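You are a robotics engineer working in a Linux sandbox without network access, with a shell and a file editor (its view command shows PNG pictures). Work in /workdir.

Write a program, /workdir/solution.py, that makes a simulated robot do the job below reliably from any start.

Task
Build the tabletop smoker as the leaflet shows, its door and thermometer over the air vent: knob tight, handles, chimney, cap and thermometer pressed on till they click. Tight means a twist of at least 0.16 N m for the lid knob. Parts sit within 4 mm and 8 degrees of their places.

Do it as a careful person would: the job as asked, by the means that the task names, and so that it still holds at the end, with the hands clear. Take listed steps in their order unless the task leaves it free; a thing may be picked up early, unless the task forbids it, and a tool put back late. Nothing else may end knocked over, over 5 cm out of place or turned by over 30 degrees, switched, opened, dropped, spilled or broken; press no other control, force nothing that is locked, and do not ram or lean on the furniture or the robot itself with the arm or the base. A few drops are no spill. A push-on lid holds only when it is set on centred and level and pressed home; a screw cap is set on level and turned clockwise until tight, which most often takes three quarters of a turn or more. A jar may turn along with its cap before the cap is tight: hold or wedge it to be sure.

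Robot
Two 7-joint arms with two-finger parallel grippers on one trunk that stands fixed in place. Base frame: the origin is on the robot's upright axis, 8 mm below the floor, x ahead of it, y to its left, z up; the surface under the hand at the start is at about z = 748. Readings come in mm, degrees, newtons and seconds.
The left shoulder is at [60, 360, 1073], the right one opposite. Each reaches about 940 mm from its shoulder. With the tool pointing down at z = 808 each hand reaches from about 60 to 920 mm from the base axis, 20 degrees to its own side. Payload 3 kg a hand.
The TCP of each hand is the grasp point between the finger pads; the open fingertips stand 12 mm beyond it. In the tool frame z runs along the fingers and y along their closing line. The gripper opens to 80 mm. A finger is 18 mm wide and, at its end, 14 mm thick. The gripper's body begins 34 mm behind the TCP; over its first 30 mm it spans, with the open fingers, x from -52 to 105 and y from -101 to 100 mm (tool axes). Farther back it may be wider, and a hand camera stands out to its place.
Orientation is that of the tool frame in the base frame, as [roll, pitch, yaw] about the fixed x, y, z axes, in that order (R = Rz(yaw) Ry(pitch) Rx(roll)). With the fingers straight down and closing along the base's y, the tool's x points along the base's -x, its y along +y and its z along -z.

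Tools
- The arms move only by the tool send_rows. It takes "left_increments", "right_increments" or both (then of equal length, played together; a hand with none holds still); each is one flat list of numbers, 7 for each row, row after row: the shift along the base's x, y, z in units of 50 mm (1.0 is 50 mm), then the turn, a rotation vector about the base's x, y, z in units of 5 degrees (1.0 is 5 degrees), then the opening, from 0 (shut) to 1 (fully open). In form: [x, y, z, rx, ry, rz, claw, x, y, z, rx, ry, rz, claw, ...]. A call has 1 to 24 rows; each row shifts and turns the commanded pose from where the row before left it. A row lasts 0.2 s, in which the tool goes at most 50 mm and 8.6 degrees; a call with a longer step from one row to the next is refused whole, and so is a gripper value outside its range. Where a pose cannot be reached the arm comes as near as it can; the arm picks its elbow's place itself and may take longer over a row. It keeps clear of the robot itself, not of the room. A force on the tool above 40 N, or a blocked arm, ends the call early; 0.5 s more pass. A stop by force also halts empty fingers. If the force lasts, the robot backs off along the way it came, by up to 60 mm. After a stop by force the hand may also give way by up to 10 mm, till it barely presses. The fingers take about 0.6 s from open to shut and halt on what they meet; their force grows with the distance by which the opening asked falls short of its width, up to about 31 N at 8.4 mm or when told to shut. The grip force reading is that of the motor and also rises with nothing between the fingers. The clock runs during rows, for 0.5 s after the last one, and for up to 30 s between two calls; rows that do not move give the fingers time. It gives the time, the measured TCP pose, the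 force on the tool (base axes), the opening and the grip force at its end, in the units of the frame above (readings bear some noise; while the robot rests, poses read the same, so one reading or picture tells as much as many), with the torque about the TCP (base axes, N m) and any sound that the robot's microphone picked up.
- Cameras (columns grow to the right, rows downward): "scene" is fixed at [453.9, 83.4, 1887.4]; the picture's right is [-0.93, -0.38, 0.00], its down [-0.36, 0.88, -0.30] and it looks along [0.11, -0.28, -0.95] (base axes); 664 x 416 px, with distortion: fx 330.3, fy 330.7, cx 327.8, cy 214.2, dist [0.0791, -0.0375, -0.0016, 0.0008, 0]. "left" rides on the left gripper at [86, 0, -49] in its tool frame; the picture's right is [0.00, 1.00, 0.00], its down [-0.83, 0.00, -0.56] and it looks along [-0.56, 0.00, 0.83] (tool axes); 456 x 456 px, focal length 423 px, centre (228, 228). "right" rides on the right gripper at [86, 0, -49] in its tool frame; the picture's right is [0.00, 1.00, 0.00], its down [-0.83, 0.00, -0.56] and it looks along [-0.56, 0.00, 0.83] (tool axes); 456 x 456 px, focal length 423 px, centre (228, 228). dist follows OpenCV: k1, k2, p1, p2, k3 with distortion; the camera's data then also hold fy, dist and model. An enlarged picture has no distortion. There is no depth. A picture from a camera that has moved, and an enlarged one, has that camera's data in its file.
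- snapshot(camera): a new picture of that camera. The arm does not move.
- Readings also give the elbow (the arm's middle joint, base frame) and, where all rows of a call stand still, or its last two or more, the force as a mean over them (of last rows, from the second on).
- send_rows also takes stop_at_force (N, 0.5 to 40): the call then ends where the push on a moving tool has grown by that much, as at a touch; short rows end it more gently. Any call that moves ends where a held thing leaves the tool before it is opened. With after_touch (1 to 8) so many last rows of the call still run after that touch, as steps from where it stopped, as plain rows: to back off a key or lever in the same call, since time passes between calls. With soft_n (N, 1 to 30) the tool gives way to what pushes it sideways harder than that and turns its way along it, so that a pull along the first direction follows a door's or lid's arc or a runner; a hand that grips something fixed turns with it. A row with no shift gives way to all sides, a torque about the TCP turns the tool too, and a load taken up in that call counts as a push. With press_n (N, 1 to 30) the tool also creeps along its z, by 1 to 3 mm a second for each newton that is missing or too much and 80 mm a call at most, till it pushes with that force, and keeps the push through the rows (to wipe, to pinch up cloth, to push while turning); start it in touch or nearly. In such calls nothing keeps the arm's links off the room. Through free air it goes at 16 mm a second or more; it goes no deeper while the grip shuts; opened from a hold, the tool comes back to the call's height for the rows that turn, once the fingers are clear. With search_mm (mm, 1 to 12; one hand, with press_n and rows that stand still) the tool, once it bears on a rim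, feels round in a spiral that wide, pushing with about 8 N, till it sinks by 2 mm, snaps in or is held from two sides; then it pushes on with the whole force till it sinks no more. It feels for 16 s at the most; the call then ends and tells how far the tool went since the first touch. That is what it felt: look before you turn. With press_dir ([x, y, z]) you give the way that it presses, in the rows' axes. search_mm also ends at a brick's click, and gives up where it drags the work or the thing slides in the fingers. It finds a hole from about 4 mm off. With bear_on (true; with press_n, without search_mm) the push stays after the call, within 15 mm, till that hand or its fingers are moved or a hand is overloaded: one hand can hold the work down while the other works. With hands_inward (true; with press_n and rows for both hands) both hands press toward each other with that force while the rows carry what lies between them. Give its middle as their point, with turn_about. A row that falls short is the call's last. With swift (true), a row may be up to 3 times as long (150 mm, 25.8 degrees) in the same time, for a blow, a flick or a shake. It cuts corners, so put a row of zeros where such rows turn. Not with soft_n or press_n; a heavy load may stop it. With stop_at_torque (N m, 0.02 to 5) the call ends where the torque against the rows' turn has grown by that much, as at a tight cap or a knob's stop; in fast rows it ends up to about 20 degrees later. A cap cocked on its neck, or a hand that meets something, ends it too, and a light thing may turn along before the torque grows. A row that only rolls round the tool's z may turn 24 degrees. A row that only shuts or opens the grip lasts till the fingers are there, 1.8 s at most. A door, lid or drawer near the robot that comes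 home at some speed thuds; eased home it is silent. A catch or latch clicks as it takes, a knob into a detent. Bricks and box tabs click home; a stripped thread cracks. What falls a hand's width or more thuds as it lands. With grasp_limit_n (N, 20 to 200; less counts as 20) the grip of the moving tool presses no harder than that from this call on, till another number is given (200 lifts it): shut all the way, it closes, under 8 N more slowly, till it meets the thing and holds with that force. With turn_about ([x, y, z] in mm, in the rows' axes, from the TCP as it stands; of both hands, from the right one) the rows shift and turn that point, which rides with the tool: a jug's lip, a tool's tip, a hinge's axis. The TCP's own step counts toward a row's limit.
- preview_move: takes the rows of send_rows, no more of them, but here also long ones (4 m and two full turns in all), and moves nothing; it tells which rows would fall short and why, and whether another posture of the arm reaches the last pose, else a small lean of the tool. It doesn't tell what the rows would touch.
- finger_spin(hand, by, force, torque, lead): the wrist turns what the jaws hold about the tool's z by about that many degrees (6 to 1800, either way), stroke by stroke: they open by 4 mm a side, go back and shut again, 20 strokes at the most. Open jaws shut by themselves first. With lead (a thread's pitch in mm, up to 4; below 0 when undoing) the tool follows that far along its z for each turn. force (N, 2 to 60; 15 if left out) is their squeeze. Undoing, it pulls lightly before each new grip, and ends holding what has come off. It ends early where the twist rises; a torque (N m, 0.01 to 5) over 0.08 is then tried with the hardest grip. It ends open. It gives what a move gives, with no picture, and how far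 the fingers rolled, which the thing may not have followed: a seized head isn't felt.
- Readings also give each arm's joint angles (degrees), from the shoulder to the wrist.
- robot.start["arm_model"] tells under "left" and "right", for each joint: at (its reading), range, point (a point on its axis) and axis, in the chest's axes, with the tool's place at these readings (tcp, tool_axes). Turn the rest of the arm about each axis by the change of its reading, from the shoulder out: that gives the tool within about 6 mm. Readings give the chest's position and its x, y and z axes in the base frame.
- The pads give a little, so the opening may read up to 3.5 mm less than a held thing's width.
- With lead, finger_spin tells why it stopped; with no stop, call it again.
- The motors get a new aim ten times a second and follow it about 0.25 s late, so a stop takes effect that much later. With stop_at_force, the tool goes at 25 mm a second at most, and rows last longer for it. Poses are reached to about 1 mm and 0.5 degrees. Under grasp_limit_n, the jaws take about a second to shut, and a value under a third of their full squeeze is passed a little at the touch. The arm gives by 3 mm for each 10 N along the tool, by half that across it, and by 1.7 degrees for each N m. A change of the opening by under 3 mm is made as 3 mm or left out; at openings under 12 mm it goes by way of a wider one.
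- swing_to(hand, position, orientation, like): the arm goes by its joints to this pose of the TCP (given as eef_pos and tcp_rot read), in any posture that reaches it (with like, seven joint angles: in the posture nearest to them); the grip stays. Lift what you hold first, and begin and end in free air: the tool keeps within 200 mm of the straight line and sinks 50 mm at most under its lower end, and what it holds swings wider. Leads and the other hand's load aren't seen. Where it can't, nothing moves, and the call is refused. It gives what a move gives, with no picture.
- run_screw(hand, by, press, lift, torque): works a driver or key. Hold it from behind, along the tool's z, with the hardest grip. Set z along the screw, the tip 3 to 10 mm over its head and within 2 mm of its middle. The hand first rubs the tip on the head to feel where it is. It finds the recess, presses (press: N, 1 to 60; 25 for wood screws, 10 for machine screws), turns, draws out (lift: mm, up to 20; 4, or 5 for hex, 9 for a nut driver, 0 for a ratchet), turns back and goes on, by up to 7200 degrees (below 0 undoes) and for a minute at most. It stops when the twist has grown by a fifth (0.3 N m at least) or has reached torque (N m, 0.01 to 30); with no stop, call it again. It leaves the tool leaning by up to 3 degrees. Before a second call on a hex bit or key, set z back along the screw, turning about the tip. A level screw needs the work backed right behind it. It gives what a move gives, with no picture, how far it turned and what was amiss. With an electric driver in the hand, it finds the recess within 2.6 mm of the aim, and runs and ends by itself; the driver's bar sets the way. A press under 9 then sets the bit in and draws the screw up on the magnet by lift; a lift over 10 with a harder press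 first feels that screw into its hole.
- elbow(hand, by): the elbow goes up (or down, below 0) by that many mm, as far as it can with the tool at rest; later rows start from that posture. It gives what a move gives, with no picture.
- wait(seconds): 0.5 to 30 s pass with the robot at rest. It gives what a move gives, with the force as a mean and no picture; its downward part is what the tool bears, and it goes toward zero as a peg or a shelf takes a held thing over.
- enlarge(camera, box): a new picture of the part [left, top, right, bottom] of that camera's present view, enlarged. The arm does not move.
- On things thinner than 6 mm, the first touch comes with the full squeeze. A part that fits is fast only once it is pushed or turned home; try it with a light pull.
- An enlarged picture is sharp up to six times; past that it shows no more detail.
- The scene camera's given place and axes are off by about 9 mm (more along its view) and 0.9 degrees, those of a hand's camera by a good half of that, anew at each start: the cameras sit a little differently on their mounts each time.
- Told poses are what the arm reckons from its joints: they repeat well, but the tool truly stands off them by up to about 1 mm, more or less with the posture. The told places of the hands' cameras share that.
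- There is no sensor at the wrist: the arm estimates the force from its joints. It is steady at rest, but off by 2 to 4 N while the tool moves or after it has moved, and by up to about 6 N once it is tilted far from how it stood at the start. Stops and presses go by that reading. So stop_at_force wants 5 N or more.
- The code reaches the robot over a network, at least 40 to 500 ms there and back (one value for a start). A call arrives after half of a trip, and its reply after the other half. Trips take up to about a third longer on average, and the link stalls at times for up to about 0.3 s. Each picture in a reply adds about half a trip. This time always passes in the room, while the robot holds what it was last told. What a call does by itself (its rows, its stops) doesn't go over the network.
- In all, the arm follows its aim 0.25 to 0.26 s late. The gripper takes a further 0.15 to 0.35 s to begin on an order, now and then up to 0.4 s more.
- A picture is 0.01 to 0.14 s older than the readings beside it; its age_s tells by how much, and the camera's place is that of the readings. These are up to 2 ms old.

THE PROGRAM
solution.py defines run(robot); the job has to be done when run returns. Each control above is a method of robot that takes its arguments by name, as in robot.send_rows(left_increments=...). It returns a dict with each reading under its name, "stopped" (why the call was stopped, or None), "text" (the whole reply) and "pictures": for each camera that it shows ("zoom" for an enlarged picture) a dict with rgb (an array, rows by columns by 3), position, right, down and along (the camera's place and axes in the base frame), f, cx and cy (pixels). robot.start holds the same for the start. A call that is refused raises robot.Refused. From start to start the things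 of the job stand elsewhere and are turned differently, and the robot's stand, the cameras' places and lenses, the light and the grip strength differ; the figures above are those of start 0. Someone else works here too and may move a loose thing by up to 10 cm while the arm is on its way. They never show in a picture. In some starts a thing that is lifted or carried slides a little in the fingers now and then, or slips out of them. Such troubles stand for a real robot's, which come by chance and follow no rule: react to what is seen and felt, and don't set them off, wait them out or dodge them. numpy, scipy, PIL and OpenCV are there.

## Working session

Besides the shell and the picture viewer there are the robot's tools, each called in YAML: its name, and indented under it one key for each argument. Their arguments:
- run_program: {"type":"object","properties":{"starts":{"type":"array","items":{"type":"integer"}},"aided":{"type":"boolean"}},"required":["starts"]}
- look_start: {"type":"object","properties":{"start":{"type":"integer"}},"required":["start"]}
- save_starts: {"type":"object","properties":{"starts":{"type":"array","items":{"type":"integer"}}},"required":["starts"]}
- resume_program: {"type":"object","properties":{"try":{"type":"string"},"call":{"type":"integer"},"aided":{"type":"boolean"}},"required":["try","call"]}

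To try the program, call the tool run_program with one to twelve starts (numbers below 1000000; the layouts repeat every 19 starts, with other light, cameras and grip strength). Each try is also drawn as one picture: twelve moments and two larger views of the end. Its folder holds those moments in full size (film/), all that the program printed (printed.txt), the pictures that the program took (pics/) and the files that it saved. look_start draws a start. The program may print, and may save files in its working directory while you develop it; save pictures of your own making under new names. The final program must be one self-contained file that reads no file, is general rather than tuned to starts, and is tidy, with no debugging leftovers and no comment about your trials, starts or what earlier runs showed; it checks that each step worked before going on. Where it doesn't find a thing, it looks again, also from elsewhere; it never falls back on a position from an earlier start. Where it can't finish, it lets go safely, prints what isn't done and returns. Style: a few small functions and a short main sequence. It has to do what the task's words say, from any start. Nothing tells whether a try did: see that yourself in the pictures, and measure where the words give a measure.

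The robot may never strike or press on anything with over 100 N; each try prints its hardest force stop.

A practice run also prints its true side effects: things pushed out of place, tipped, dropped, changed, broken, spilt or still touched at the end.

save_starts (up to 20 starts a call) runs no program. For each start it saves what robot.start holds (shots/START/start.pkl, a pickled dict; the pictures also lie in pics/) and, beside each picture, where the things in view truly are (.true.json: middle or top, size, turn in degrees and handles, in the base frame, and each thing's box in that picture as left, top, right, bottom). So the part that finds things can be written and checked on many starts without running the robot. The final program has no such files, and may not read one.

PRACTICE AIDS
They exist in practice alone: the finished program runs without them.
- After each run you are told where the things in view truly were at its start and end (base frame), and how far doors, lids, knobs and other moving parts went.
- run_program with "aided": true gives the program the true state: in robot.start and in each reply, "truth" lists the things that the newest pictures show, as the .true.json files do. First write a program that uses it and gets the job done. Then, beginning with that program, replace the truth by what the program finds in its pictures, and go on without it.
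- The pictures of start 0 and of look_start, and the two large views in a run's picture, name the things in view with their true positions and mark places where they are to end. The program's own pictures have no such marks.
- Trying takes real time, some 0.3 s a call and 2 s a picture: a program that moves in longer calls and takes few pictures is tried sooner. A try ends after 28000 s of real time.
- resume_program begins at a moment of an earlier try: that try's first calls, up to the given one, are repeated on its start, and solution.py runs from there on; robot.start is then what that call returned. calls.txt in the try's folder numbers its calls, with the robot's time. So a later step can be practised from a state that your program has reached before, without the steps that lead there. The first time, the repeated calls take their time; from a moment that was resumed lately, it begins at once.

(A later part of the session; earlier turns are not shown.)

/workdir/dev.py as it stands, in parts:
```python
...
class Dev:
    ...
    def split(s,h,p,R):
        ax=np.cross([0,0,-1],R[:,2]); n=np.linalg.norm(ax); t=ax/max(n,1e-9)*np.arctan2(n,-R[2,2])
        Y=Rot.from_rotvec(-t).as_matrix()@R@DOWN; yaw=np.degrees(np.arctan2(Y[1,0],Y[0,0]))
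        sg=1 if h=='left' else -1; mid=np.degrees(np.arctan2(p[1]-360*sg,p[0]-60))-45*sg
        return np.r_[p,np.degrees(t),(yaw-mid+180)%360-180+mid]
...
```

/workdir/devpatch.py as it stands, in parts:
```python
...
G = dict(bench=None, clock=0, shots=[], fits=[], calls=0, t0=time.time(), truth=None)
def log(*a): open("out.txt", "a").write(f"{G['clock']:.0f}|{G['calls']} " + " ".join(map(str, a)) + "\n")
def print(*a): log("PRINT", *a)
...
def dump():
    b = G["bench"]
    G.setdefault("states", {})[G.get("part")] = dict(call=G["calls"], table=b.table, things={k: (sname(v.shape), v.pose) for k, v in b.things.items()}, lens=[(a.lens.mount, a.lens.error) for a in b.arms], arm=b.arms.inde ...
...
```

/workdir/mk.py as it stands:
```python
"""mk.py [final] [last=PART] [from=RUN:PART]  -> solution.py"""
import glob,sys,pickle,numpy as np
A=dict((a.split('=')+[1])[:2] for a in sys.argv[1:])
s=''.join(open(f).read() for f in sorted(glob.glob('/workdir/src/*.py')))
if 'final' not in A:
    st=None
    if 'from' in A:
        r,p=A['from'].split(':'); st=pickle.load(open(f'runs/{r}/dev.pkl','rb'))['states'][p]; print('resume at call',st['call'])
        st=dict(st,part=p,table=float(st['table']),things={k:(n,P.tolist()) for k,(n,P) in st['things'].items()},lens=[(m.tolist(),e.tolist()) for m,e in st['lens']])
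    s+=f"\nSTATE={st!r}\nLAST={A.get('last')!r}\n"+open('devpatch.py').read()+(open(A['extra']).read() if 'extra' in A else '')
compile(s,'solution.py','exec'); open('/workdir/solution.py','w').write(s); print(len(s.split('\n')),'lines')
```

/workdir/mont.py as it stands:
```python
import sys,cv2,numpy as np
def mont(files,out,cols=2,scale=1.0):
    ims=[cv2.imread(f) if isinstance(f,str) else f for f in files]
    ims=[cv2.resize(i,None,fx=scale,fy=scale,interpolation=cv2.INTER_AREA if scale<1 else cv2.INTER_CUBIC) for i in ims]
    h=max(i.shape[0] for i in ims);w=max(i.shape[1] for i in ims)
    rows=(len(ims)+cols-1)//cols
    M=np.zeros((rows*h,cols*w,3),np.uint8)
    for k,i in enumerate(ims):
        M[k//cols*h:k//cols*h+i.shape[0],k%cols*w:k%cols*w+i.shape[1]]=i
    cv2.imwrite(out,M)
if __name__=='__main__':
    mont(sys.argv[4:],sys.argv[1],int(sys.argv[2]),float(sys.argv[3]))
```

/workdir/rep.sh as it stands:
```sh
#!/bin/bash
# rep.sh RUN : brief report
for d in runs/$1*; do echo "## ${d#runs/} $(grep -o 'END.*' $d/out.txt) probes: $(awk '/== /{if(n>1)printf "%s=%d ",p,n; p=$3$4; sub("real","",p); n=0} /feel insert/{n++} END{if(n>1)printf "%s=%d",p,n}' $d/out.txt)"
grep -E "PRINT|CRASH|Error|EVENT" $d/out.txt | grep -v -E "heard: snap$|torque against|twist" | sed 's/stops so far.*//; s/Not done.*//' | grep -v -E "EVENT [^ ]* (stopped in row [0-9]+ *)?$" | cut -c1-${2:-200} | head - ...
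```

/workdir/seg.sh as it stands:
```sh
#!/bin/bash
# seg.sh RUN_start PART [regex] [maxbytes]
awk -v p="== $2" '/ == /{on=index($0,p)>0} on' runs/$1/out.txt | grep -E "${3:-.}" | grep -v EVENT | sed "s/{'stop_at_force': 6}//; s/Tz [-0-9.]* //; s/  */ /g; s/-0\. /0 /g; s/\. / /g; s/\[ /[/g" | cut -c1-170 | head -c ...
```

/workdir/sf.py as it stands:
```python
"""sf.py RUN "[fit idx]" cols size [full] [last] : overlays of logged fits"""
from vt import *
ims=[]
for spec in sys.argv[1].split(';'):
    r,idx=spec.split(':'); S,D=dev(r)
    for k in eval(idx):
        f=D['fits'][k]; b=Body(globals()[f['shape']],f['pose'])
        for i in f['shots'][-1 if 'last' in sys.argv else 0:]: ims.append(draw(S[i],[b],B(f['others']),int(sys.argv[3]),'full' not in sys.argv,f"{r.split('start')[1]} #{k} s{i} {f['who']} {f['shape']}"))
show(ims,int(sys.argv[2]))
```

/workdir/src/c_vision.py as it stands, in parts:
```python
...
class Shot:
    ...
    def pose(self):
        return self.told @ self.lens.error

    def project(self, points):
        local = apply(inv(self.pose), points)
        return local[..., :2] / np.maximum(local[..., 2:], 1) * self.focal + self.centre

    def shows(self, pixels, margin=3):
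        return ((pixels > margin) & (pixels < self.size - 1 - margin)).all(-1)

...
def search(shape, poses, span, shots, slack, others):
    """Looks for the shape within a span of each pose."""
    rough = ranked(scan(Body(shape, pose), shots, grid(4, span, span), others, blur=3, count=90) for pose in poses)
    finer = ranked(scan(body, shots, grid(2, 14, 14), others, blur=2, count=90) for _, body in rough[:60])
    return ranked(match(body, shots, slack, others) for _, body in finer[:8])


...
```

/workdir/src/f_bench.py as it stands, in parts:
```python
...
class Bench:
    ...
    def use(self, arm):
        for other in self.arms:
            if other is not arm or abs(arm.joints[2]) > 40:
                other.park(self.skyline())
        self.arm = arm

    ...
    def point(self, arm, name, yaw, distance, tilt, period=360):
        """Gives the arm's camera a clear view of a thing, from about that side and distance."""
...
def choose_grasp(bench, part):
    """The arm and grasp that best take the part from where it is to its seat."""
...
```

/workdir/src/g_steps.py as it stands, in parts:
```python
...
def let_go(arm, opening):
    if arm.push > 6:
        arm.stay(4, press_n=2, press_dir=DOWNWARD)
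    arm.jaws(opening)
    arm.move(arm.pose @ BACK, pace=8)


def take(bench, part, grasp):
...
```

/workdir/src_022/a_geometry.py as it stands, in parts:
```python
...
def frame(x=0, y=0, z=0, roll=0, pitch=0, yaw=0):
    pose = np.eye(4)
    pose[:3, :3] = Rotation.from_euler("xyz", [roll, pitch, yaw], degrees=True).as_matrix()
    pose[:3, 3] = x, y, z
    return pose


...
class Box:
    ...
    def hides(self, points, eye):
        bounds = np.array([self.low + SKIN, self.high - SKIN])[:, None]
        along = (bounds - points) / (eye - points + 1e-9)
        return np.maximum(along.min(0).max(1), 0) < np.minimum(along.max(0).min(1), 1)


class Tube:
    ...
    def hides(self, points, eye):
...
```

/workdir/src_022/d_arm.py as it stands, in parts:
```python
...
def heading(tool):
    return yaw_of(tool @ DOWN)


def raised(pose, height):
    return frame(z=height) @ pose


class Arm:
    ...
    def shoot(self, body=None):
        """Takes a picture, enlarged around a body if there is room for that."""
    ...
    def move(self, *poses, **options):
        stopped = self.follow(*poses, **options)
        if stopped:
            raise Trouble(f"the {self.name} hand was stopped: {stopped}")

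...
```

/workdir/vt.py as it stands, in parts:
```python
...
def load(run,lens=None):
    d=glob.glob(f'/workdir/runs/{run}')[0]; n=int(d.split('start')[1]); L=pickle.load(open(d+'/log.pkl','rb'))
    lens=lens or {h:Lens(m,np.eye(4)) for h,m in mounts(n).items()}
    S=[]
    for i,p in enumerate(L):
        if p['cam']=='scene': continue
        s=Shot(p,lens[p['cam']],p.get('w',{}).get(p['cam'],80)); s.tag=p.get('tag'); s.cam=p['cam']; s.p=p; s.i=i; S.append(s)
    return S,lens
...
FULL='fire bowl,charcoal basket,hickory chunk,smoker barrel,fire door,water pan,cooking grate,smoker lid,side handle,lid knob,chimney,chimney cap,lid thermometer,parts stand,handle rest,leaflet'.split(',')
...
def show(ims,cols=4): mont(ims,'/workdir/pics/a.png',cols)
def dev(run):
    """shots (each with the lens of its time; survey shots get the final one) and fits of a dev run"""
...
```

```bash
cd /workdir && cat > x_drop.py <<'E'

def install(bench, part):
    if part.shape.radius > 50 or part.name in bench.lost: return
    G["part"] = part.name; log("==", part.name, f"real {time.time() - G['t0']:.0f}"); dump()
    rng = np.random.default_rng(int(bench.table * 1000) + len(part.name))
    bench.seat = lambda p: bench.things[p.name].pose
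    try:
        grasp = choose_grasp(bench, part); arm = grasp.arm; bench.use(arm)
        try:
            take(bench, part, grasp); a = rng.uniform(0, 6.3)
            arm.move(raised(arm.pose, 15), frame(4 * np.cos(a), 4 * np.sin(a), rng.uniform(15, 60)) @ arm.pose, pace=20)
        finally: let_go(arm, max(arm.opening, grasp.grip.release))
        shots = [bench.point(bench.arm, part.name, heading(bench.arm.pose) + 90, 400, -10).shoot() for _ in range(4)]
        log("DROPPED", [s.i for s in shots]); bench.lost.add(part.name)
    except Trouble as t: log("PRINT", t)
E
python3 mk.py extra=x_drop.py
```

```text
1447 lines
```

run_program:
  starts: [1,3,5,7,10,12,16,18]
  aided: true

```text
start 1: the program ran to its end; ended at 623 s after 333 calls; force stops 0; side effects: none; picture: runs/023_start1/film.png
truly, at the start (base frame, mm): fire bowl middle [725.0, 56.0, 797.0], turned -79.0 degrees; charcoal basket middle [524.0, 192.0, 768.0], turned -79.0 degrees; hickory chunk middle [523.0, 85.0, 765.0], turned -79.0 degrees; smoker barrel middle [689.0, 309.0, 813.0], turned -79.0 degrees; fire door middle [574.0, -198.0, 791.0], turned -79.0 degrees; water pan middle [648.0, -340.0, 779.0], turned -79.0 degrees; cooking grate middle [534.0, 417.0, 760.0], turned -55.0 degrees; smoker lid middle [783.0, -162.0, 782.0], turned -79.0 degrees; side handle middle [896.0, -315.0, 770.0], turned -104.0 degrees; side handle middle [884.0, -364.0, 770.0], turned -104.0 degrees; lid knob middle [831.0, -423.0, 764.0], turned 33.0 degrees; chimney middle [552.0, -68.0, 787.0], turned -79.0 degrees; chimney cap middle [562.0, -124.0, 771.0], turned -79.0 degrees; lid thermometer middle [541.0, -8.0, 783.0], turned -79.0 degrees; parts stand middle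 [560.0, -112.0, 770.0], turned -79.0 degrees
truly, at the end (base frame, mm): fire bowl middle [725.0, 56.0, 797.0], turned -79.0 degrees; charcoal basket middle [524.0, 192.0, 768.0], turned -79.0 degrees; hickory chunk middle [490.0, 65.0, 766.0], turned -54.0 degrees; smoker barrel middle [689.0, 309.0, 813.0], turned -79.0 degrees; fire door middle [576.0, -202.0, 791.0], turned -80.0 degrees; water pan middle [648.0, -340.0, 779.0], turned -79.0 degrees; cooking grate middle [534.0, 417.0, 760.0], turned -55.0 degrees; smoker lid middle [783.0, -162.0, 782.0], turned -79.0 degrees; side handle middle [900.0, -308.0, 770.0], turned -104.0 degrees; side handle middle [889.0, -357.0, 770.0], turned -105.0 degrees; lid knob middle [832.0, -427.0, 764.0], turned 33.0 degrees; chimney middle [681.0, -44.0, 761.0], turned 40.0 degrees; chimney cap middle [559.0, -142.0, 771.0], turned -85.0 degrees; lid thermometer middle [579.0, 63.0, 773.0], turned 15.0 degrees

start 3: the program ran to its end; ended at 708 s after 324 calls; force stops 0; side effects: none; picture: runs/023_start3/film.png
truly, at the start (base frame, mm): fire bowl middle [735.0, 59.0, 786.0], turned -70.0 degrees; charcoal basket middle [540.0, 161.0, 757.0], turned -62.0 degrees; hickory chunk middle [523.0, 15.0, 754.0], turned -78.0 degrees; smoker barrel middle [729.0, 331.0, 802.0], turned -50.0 degrees; fire door middle [636.0, -242.0, 780.0], turned -70.0 degrees; water pan middle [735.0, -442.0, 768.0], turned -51.0 degrees; cooking grate middle [467.0, 372.0, 749.0], turned -60.0 degrees; smoker lid middle [808.0, -158.0, 771.0], turned -59.0 degrees; side handle middle [904.0, -326.0, 758.0], turned -55.0 degrees; side handle middle [933.0, -367.0, 758.0], turned -55.0 degrees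; lid knob middle [680.0, -319.0, 753.0], turned -39.0 degrees; chimney middle [593.0, -117.0, 776.0], turned -70.0 degrees; chimney cap middle [612.0, -171.0, 760.0], turned -70.0 degrees; lid thermometer middle [573.0, -60.0, 772.0], turned -70.0 degrees; parts stand middle [608.0, -159.0, 759.0], turned -70.0 degrees; hopper middle [379.0, 558.0, 773.0], turned -70.0 degrees
truly, at the end (base frame, mm): fire bowl middle [735.0, 59.0, 786.0], turned -70.0 degrees; charcoal basket middle [540.0, 161.0, 757.0], turned -62.0 degrees; hickory chunk middle [554.0, 95.0, 754.0], turned 97.0 degrees; smoker barrel middle [729.0, 331.0, 802.0], turned -50.0 degrees; fire door middle [599.0, -258.0, 746.0], turned -71.0 degrees; water pan middle [735.0, -442.0, 768.0], turned -51.0 degrees; cooking grate middle [467.0, 372.0, 749.0], turned -60.0 degrees; smoker lid middle [808.0, -158.0, 771.0], turned -59.0 degrees; side handle middle [899.0, -326.0, 758.0], turned -54.0 degrees; side handle middle [915.0, -347.0, 750.0], turned 143.0 degrees; lid knob middle [647.0, -396.0, 753.0], turned 3.0 degrees; chimney middle [706.0, -128.0, 749.0], turned -23.0 degrees; chimney cap middle [615.0, -172.0, 760.0], turned -70.0 degrees; lid thermometer middle [651.0, -5.0, 762.0], turned -67.0 degrees; hopper middle [379.0, 558.0, 773.0], turned -70.0 degrees; skin spout middle [522.0, 591.0, 786.0], turned 98.0 degrees

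start 5: the program ran to its end; ended at 715 s after 319 calls; force stops 0; side effects: smoker flue on the floor; picture: runs/023_start5/film.png
truly, at the start (base frame, mm): fire bowl middle [725.0, 119.0, 796.0], turned -67.0 degrees; charcoal basket middle [499.0, 232.0, 767.0], turned -75.0 degrees; hickory chunk middle [494.0, 47.0, 764.0], turned 154.0 degrees; smoker barrel middle [656.0, 361.0, 812.0], turned -75.0 degrees; fire door middle [597.0, -183.0, 790.0], turned -78.0 degrees; water pan middle [715.0, -393.0, 778.0], turned 87.0 degrees; cooking grate middle [469.0, 446.0, 759.0], turned -65.0 degrees; smoker lid middle [783.0, -102.0, 781.0], turned -75.0 degrees; side handle middle [912.0, -258.0, 769.0], turned -81.0 degrees; side handle middle [920.0, -307.0, 769.0], turned -81.0 degrees; lid knob middle [767.0, -229.0, 763.0], turned -50.0 degrees; chimney middle [571.0, -53.0, 786.0], turned -78.0 degrees; chimney cap middle [583.0, -109.0, 770.0], turned -78.0 degrees; lid thermometer middle [559.0, 6.0, 782.0], turned -78.0 degrees; parts stand middle [580.0, -97.0, 769.0], turned -78.0 degrees
truly, at the end (base frame, mm): fire bowl middle [725.0, 119.0, 796.0], turned -67.0 degrees; charcoal basket middle [499.0, 232.0, 767.0], turned -75.0 degrees; hickory chunk middle [496.0, 44.0, 765.0], turned 154.0 degrees; smoker barrel middle [656.0, 361.0, 812.0], turned -75.0 degrees; fire door middle [559.0, -191.0, 757.0], turned -78.0 degrees; water pan middle [715.0, -393.0, 778.0], turned 87.0 degrees; cooking grate middle [469.0, 446.0, 759.0], turned -65.0 degrees; smoker lid middle [783.0, -102.0, 781.0], turned -75.0 degrees; side handle middle [918.0, -275.0, 765.0], turned 103.0 degrees; side handle middle [935.0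, -407.0, 754.0], turned -84.0 degrees; lid knob middle [763.0, -231.0, 763.0], turned -50.0 degrees; chimney middle [586.0, 135.0, 21.0], turned 80.0 degrees; chimney cap middle [586.0, -111.0, 770.0], turned -78.0 degrees; lid thermometer middle [689.0, 93.0, 761.0], turned -63.0 degrees; hopper middle [397.0, 639.0, 783.0], turned -75.0 degrees; skin spout middle [542.0, 659.0, 796.0], turned 93.0 degrees

start 7: the program ran to its end; ended at 617 s after 328 calls; force stops 0; side effects: none; picture: runs/023_start7/film.png
truly, at the start (base frame, mm): fire bowl middle [747.0, -75.0, 800.0], turned -79.0 degrees; charcoal basket middle [551.0, 7.0, 771.0], turned -53.0 degrees; hickory chunk middle [518.0, -89.0, 768.0], turned -139.0 degrees; smoker barrel middle [847.0, 209.0, 816.0], turned -54.0 degrees; fire door middle [598.0, -331.0, 794.0], turned -79.0 degrees; water pan middle [778.0, -607.0, 782.0], turned -48.0 degrees; cooking grate middle [529.0, 274.0, 763.0], turned -69.0 degrees; smoker lid middle [812.0, -300.0, 785.0], turned -67.0 degrees; side handle middle [910.0, -408.0, 772.0], turned -69.0 degrees; side handle middle [927.0, -455.0, 772.0], turned -69.0 degrees; lid knob middle [675.0, -409.0, 767.0], turned 37.0 degrees; chimney middle [575.0, -200.0, 790.0], turned -79.0 degrees; chimney cap middle [586.0, -256.0, 774.0], turned -79.0 degrees; lid thermometer middle [564.0, -141.0, 786.0], turned -79.0 degrees; parts stand middle [583.0, -245.0, 773.0], turned -79.0 degrees
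truly, at the end (base frame, mm):

start 10: the program ran to its end; ended at 570 s after 292 calls; force stops 0; side effects: smoker wood on the floor; picture: runs/023_start10/film.png
truly, at the start (base frame, mm): fire bowl middle [740.0, 60.0, 797.0], turned -80.0 degrees; charcoal basket middle [598.0, 215.0, 769.0], turned -51.0 degrees; hickory chunk middle [495.0, 119.0, 766.0], turned -12.0 degrees; smoker barrel middle [846.0, 302.0, 814.0], turned -60.0 degrees; fire door middle [595.0, -224.0, 792.0], turned -80.0 degrees; water pan middle [681.0, -417.0, 780.0], turned -116.0 degrees; cooking grate middle [543.0, 410.0, 761.0], turned -72.0 degrees; smoker lid middle [794.0, -159.0, 783.0], turned -80.0 degrees; side handle middle [916.0, -298.0, 770.0], turned -102.0 degrees; side handle middle [906.0, -347.0, 770.0], turned -102.0 degrees; lid knob middle [737.0, -262.0, 765.0], turned -84.0 degrees; chimney middle [573.0, -93.0, 788.0], turned -80.0 degrees; chimney cap middle [583.0, -149.0, 772.0], turned -80.0 degrees; lid thermometer middle [563.0, -34.0, 784.0], turned -80.0 degrees; parts stand middle [581.0, -137.0, 771.0], turned -80.0 degrees; handle rest middle [911.0, -323.0, 758.0], turned -102.0 degrees
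truly, at the end (base frame, mm): fire bowl middle [740.0, 60.0, 797.0], turned -80.0 degrees; charcoal basket middle [598.0, 215.0, 769.0], turned -51.0 degrees; hickory chunk middle [191.0, 190.0, 26.0], turned -145.0 degrees; smoker barrel middle [846.0, 302.0, 814.0], turned -60.0 degrees; fire door middle [593.0, -219.0, 792.0], turned -80.0 degrees; water pan middle [681.0, -417.0, 780.0], turned -116.0 degrees; cooking grate middle [543.0, 410.0, 761.0], turned -72.0 degrees; smoker lid middle [794.0, -159.0, 783.0], turned -80.0 degrees; side handle middle [829.0, -260.0, 759.0], turned -83.0 degrees; side handle middle [909.0, -350.0, 777.0], turned -102.0 degrees; lid knob middle [737.0, -262.0, 765.0], turned -84.0 degrees; chimney middle [690.0, -68.0, 762.0], turned -136.0 degrees; chimney cap middle [587.0, -154.0, 772.0], turned -80.0 degrees; lid thermometer middle [604.0, 94.0, 774.0], turned 45.0 degrees; hopper middle [477.0, 615.0, 785.0], turned -80.0 degrees

start 12: the program ran to its end; ended at 606 s after 333 calls; force stops 0; side effects: none; picture: runs/023_start12/film.png
truly, at the start (base frame, mm): fire bowl middle [729.0, 30.0, 785.0], turned -72.0 degrees; charcoal basket middle [513.0, 140.0, 756.0], turned -72.0 degrees; hickory chunk middle [482.0, 18.0, 753.0], turned 86.0 degrees; smoker barrel middle [663.0, 277.0, 801.0], turned -72.0 degrees; fire door middle [610.0, -241.0, 779.0], turned -72.0 degrees; water pan middle [693.0, -387.0, 767.0], turned 50.0 degrees; cooking grate middle [472.0, 352.0, 748.0], turned -62.0 degrees; smoker lid middle [813.0, -179.0, 770.0], turned -72.0 degrees; side handle middle [899.0, -338.0, 758.0], turned -62.0 degrees; side handle middle [922.0, -383.0, 758.0], turned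 -62.0 degrees; lid knob middle [830.0, -456.0, 752.0], turned -177.0 degrees; chimney middle [572.0, -114.0, 775.0], turned -72.0 degrees; chimney cap middle [589.0, -168.0, 759.0], turned -72.0 degrees; lid thermometer middle [555.0, -56.0, 771.0], turned -72.0 degrees; parts stand middle [586.0, -157.0, 758.0], turned -72.0 degrees; hopper middle [391.0, 542.0, 772.0], turned -72.0 degrees
truly, at the end (base frame, mm): fire bowl middle [729.0, 30.0, 785.0], turned -72.0 degrees; charcoal basket middle [513.0, 140.0, 756.0], turned -72.0 degrees; hickory chunk middle [477.0, 19.0, 753.0], turned 87.0 degrees; smoker barrel middle [663.0, 277.0, 801.0], turned -72.0 degrees; fire door middle [574.0, -255.0, 746.0], turned -72.0 degrees; water pan middle [693.0, -387.0, 767.0], turned 50.0 degrees; cooking grate middle [472.0, 352.0, 748.0], turned -62.0 degrees; smoker lid middle [813.0, -179.0, 770.0], turned -72.0 degrees; side handle middle [910.0, -360.0, 749.0], turned -68.0 degrees; side handle middle [926.0, -381.0, 758.0], turned -62.0 degrees; lid knob middle [833.0, -457.0, 752.0], turned -177.0 degrees; chimney middle [617.0, -102.0, 756.0], turned -81.0 degrees; chimney cap middle [586.0, -166.0, 759.0], turned -72.0 degrees; lid thermometer middle [607.0, 50.0, 761.0], turned 158.0 degrees; hopper middle [391.0, 542.0, 772.0], turned -72.0 degrees; skin spout middle [534.0, 569.0, 785.0], turned 96.0 degrees

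start 16: the program ran to its end; ended at 752 s after 339 calls; force stops 0; side effects: none; picture: runs/023_start16/film.png
truly, at the start (base frame, mm): fire bowl middle [738.0, 48.0, 797.0], turned -81.0 degrees; charcoal basket middle [569.0, 216.0, 768.0], turned -66.0 degrees; hickory chunk middle [487.0, 135.0, 765.0], turned 52.0 degrees; smoker barrel middle [840.0, 236.0, 813.0], turned -59.0 degrees; fire door middle [579.0, -201.0, 791.0], turned -81.0 degrees; water pan middle [643.0, -409.0, 779.0], turned 64.0 degrees; cooking grate middle [535.0, 406.0, 760.0], turned -71.0 degrees; smoker lid middle [789.0, -172.0, 782.0], turned -81.0 degrees; side handle middle [829.0, -350.0, 770.0], turned -56.0 degrees; side handle middle [857.0, -392.0, 770.0], turned -56.0 degrees; lid knob middle [900.0, -300.0, 764.0], turned -120.0 degrees; chimney middle [561.0, -70.0, 787.0], turned -81.0 degrees; chimney cap middle [569.0, -127.0, 771.0], turned -81.0 degrees; lid thermometer middle [553.0, -10.0, 783.0], turned -81.0 degrees; parts stand middle [567.0, -115.0, 770.0], turned -81.0 degrees; hopper middle [485.0, 606.0, 784.0], turned -81.0 degrees
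truly, at the end (base frame, mm):

start 18: the program ran to its end; ended at 642 s after 338 calls; force stops 0; side effects: none; picture: runs/023_start18/film.png
truly, at the start (base frame, mm): fire bowl middle [741.0, 10.0, 797.0], turned -76.0 degrees; charcoal basket middle [556.0, 118.0, 769.0], turned -57.0 degrees; hickory chunk middle [538.0, 26.0, 766.0], turned -76.0 degrees; smoker barrel middle [782.0, 305.0, 814.0], turned -63.0 degrees; fire door middle [606.0, -253.0, 792.0], turned -76.0 degrees; water pan middle [706.0, -467.0, 780.0], turned 97.0 degrees; cooking grate middle [504.0, 348.0, 761.0], turned -66.0 degrees; smoker lid middle [803.0, -218.0, 783.0], turned -64.0 degrees; side handle middle [923.0, -372.0, 770.0], turned -94.0 degrees; side handle middle [920.0, -422.0, 770.0], turned -94.0 degrees; lid knob middle [859.0, -314.0, 765.0], turned -84.0 degrees; chimney middle [575.0, -124.0, 788.0], turned -76.0 degrees; chimney cap middle [589.0, -179.0, 772.0], turned -76.0 degrees; lid thermometer middle [561.0, -65.0, 784.0], turned -76.0 degrees; parts stand middle [586.0, -168.0, 771.0], turned -76.0 degrees
truly, at the end (base frame, mm): fire bowl middle [741.0, 10.0, 797.0], turned -76.0 degrees; charcoal basket middle [556.0, 118.0, 769.0], turned -57.0 degrees; hickory chunk middle [522.0, 17.0, 766.0], turned -76.0 degrees; smoker barrel middle [782.0, 305.0, 814.0], turned -63.0 degrees; fire door middle [603.0, -250.0, 792.0], turned -76.0 degrees; water pan middle [706.0, -467.0, 780.0], turned 97.0 degrees; cooking grate middle [504.0, 348.0, 761.0], turned -66.0 degrees; smoker lid middle [803.0, -218.0, 783.0], turned -64.0 degrees; side handle middle [925.0, -368.0, 770.0], turned -92.0 degrees; side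 handle middle [930.0, -511.0, 756.0], turned -77.0 degrees; lid knob middle [859.0, -309.0, 765.0], turned -84.0 degrees; chimney middle [221.0, -45.0, 60.0], turned 49.0 degrees; chimney cap middle [586.0, -181.0, 772.0], turned -76.0 degrees; lid thermometer middle [657.0, 81.0, 758.0], turned -10.0 degrees; hopper middle [435.0, 542.0, 785.0], turned -76.0 degrees; cone screen middle [550.0, 677.0, 798.0], turned 77.0 degrees
```

```bash
cd /workdir && export OMP_NUM_THREADS=1 OPENBLAS_NUM_THREADS=1 && ./rep.sh 023 120 3 | grep -v thud | head -c 1800; cat > dd.py <<'E'
"""extract the drop dataset"""
from vt import *
import re
E=[]
for d in sorted(glob.glob('runs/023*')):
    r=d.split('/')[1]; S,D=dev(r)
    for idx in re.findall(r'DROPPED (\[.*\])',open(d+'/out.txt').read()):
        idx=eval(idx); P=[D['shots'][i] for i in idx]; name=P[0]['tag'].split(':')[0]
        origin=[f['pose'] for f in D['fits'] if f['part']==name][-1]
        tr={tuple(t['centre']):t for p in P for t in p['truth'] if t['name'] in FULL and t['name'].split()[-1]==name.split()[-1]}
        tr=list(tr.values())
        if name=='left handle': tr=[t for t in tr if norm(np.array(t['centre'][:2])-P[0]['things']['right handle'][1][:2,3])>6] or tr
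        if name=='right handle' and E[-1]['true']: tr=[t for t in tr if norm(np.array(t['centre'])-E[-1]['true']['centre'])>6] or tr
        E.append(dict(run=r,name=name,idx=idx,origin=origin,true=tr[-1] if tr else None,table=P[0]['table'],n=len(tr)))
pickle.dump(E,open('drops.pkl','wb'))
for n in dict.fromkeys(e['name'] for e in E):
    print(n,' '.join(f"{e['run'][9:]}:t{e['true'].get('tilt',0)}z{e['true']['centre'][2]-e['table']:.0f}d{norm(np.array(e['true']['centre'][:2])-e['origin'][:2,3]):.0f}{'*'*(e['n']>1)}" if e['true'] else '-' for e in E if e['name']==n))
E
python3 dd.py; cat > t9.py <<'E'
from vt import *
E=pickle.load(open('drops.pkl','rb')); ims=[]; run=None
for k,e in enumerate(E):
    if not e['true'] or e['true'].get('tilt',0)<8: continue
    if e['run']!=run: run=e['run']; S,D=dev(run)
    c=np.array(e['true']['centre']); s=min((S[i] for i in e['idx']),key=lambda s:norm(c-s.pose[:3,3])+1000*any(b.hides(c[None],s.pose[:3,3])[0] for b in s.things.values() if b.shape.radius>50)+1000*(not s.shows(s.project(c),30))); p=s.project(c)
    M=np.array([[-1.4,0,80+1.4*p[0]],[0,-1.4,80+1.4*p[1]]]); im=cv2.warpAffine(s.rgb[...,::-1].copy(),M,(160,160),flags=cv2.INTER_CUBIC); cv2.putText(im,f"{k} {e['name'][-7:]} {e['true']['tilt']}",(2,12),0,.4,(0,255,255)); ims.append(im)
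show(ims,9)
E
python3 t9.py
```

```text
## 023_start1 END real 1130 cpu 175 rss 420 probes: 
614|330 PRINT The smoker is built.
## 023_start10 END real 1070 cpu 173 rss 415 probes: 
562|290 PRINT The smoker is built.
## 023_start12 END real 1115 cpu 178 rss 424 probes: 
597|330 PRINT The smoker is built.
## 023_start16 END real 1194 cpu 175 rss 425 probes: 
741|336 PRINT The smoker is built.
## 023_start18 END real 1174 cpu 177 rss 410 probes: 
634|336 PRINT The smoker is built.
## 023_start3 END real 1177 cpu 177 rss 413 probes: 
455|210 PRINT the fingers did not close on the knob
699|322 PRINT The smoker is built.
## 023_start5 END real 1166 cpu 174 rss 419 probes: 
704|316 PRINT The smoker is built.
## 023_start7 END real 1094 cpu 165 rss 406 probes: 
609|326 PRINT The smoker is built.
chunk 1:t90z18d39 10:t90z-721d312 12:t0z17d7 16:t0z17d17 18:t0z18d18 3:t90z18d41 5:t0z17d3 7:t0z18d12
door 1:t1z43d4 10:t7z45d5 12:t100z10d41 16:t100z10d41 18:t7z44d6 3:t100z10d42 5:t100z9d41 7:t100z10d42
left handle 1:t0z22d3 10:t101z12d94 12:t90z13d23 16:t0z22d3 18:t0z22d1 3:t0z22d5 5:t110z17d18 -
right handle 1:t0z22d5* 10:t20z30d6 12:t0z22d6 - 18:t90z8d95 3:t90z14d25 5:t90z6d104 -
knob 1:t0z16d3 12:t0z16d3 - 18:t0z17d5 5:t0z15d4 -
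chimney 1:t90z13d132 10:t90z15d121 12:t105z20d47 - 18:t90z-688d362 3:t90z13d114 5:t90z-727d189 -
cap 1:t0z23d3 10:t0z25d5 12:t0z23d5 - 18:t0z24d4 3:t0z24d3 5:t0z22d4 -
thermometer 1:t180z25d82 10:t180z27d138 12:t180z25d119 - 18:t68z10d175 3:t180z26d98 5:t80z13d158 -
```

View /workdir/pics/a.png

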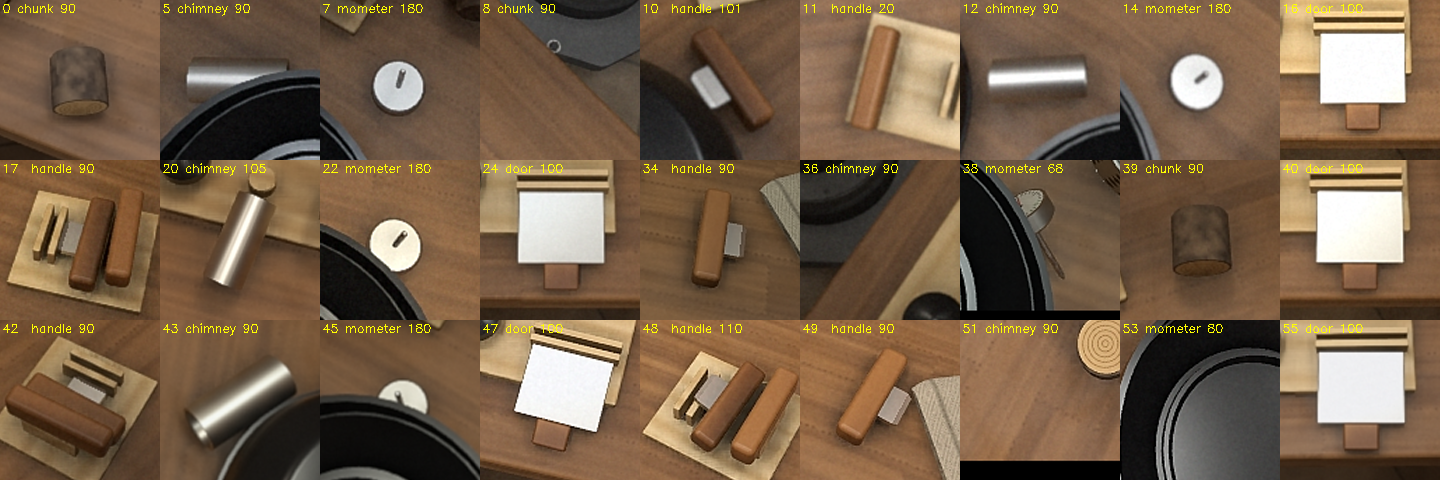

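```bash
cd /workdir && export OMP_NUM_THREADS=1 OPENBLAS_NUM_THREADS=1 && ./seg.sh 023_start3 knob "fit#|choose|PRINT" 1500; python3 - <<'E'
import glob,re,collections,numpy as np
A=collections.defaultdict(list)
for f in glob.glob('runs/02[23]*/out.txt'):
    for l in open(f):
        m=re.search(r'locate (\w+) \[([\d, ]+)\].*score \[(.*)\]',l)
        if m: A[m[1],len(m[2].split(','))].append(eval(m[3]+',')[-1])
for k,v in sorted(A.items()): print(k,len(v),sorted(v)[:4],np.median(v))
E
k=$(./seg.sh 023_start3 knob "fit#" | tail -1 | sed 's/.*fit#\([0-9]*\).*/\1/'); python3 sf.py "023_start3:[$k]" 2 350
```

```text
416|190 choose_grasp right grip 0 tilt 0 j3 -5.3
424|193 fit#8 locate KNOB [40] by [0.2 -0.2 0.1 0 0 0 ] at [680.3 -319 736.1 0 ] score [0.4]
438|200 fit#9 locate KNOB [40, 41] by [0.1 0.1 0 0.3 -0.1 0.5] at [680.3 -319 736.2 0.5] score [0.4, 0.34]
455|210 PRINT the fingers did not close on the knob
('BARREL', 1) 24 [0.28, 0.33, 0.33, 0.34] 0.4
('BARREL', 2) 2 [0.35, 0.4] 0.375
('BASKET', 1) 8 [0.22, 0.23, 0.23, 0.24] 0.255
('BASKET', 2) 2 [0.23, 0.25] 0.24
('BOWL', 1) 8 [0.3, 0.32, 0.32, 0.32] 0.32
('CAP', 1) 10 [0.31, 0.34, 0.35, 0.35] 0.36
('CAP', 2) 10 [0.28, 0.31, 0.32, 0.33] 0.335
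('CHIMNEY', 1) 12 [0.27, 0.29, 0.3, 0.3] 0.325
('CHIMNEY', 2) 10 [0.26, 0.27, 0.3, 0.32] 0.33
('CHUNK', 1) 12 [0.29, 0.31, 0.31, 0.31] 0.32
('CHUNK', 2) 10 [0.32, 0.32, 0.32, 0.33] 0.33
('DOOR', 1) 12 [0.26, 0.26, 0.27, 0.27] 0.28
('DOOR', 2) 10 [0.39, 0.39, 0.4, 0.4] 0.405
('GRATE', 1) 4 [0.33, 0.36, 0.36, 0.37] 0.36
('GRATE', 2) 2 [0.27, 0.3] 0.28500000000000003
('HANDLE', 1) 20 [0.24, 0.25, 0.25, 0.26] 0.28
('HANDLE', 2) 20 [0.2, 0.2, 0.22, 0.24] 0.29
('KNOB', 1) 9 [0.34, 0.35, 0.37, 0.39] 0.39
('KNOB', 2) 9 [0.2, 0.29, 0.3, 0.34] 0.34
('LID', 1) 16 [0.37, 0.37, 0.37, 0.38] 0.39
('LID', 2) 2 [0.31, 0.33] 0.32
('PAN', 1) 4 [0.4, 0.43, 0.43, 0.43] 0.43
('PAN', 2) 2 [0.36, 0.39] 0.375
('THERMOMETER', 1) 10 [0.29, 0.29, 0.3, 0.3] 0.31
('THERMOMETER', 2) 10 [0.25, 0.27, 0.27, 0.29] 0.295
```

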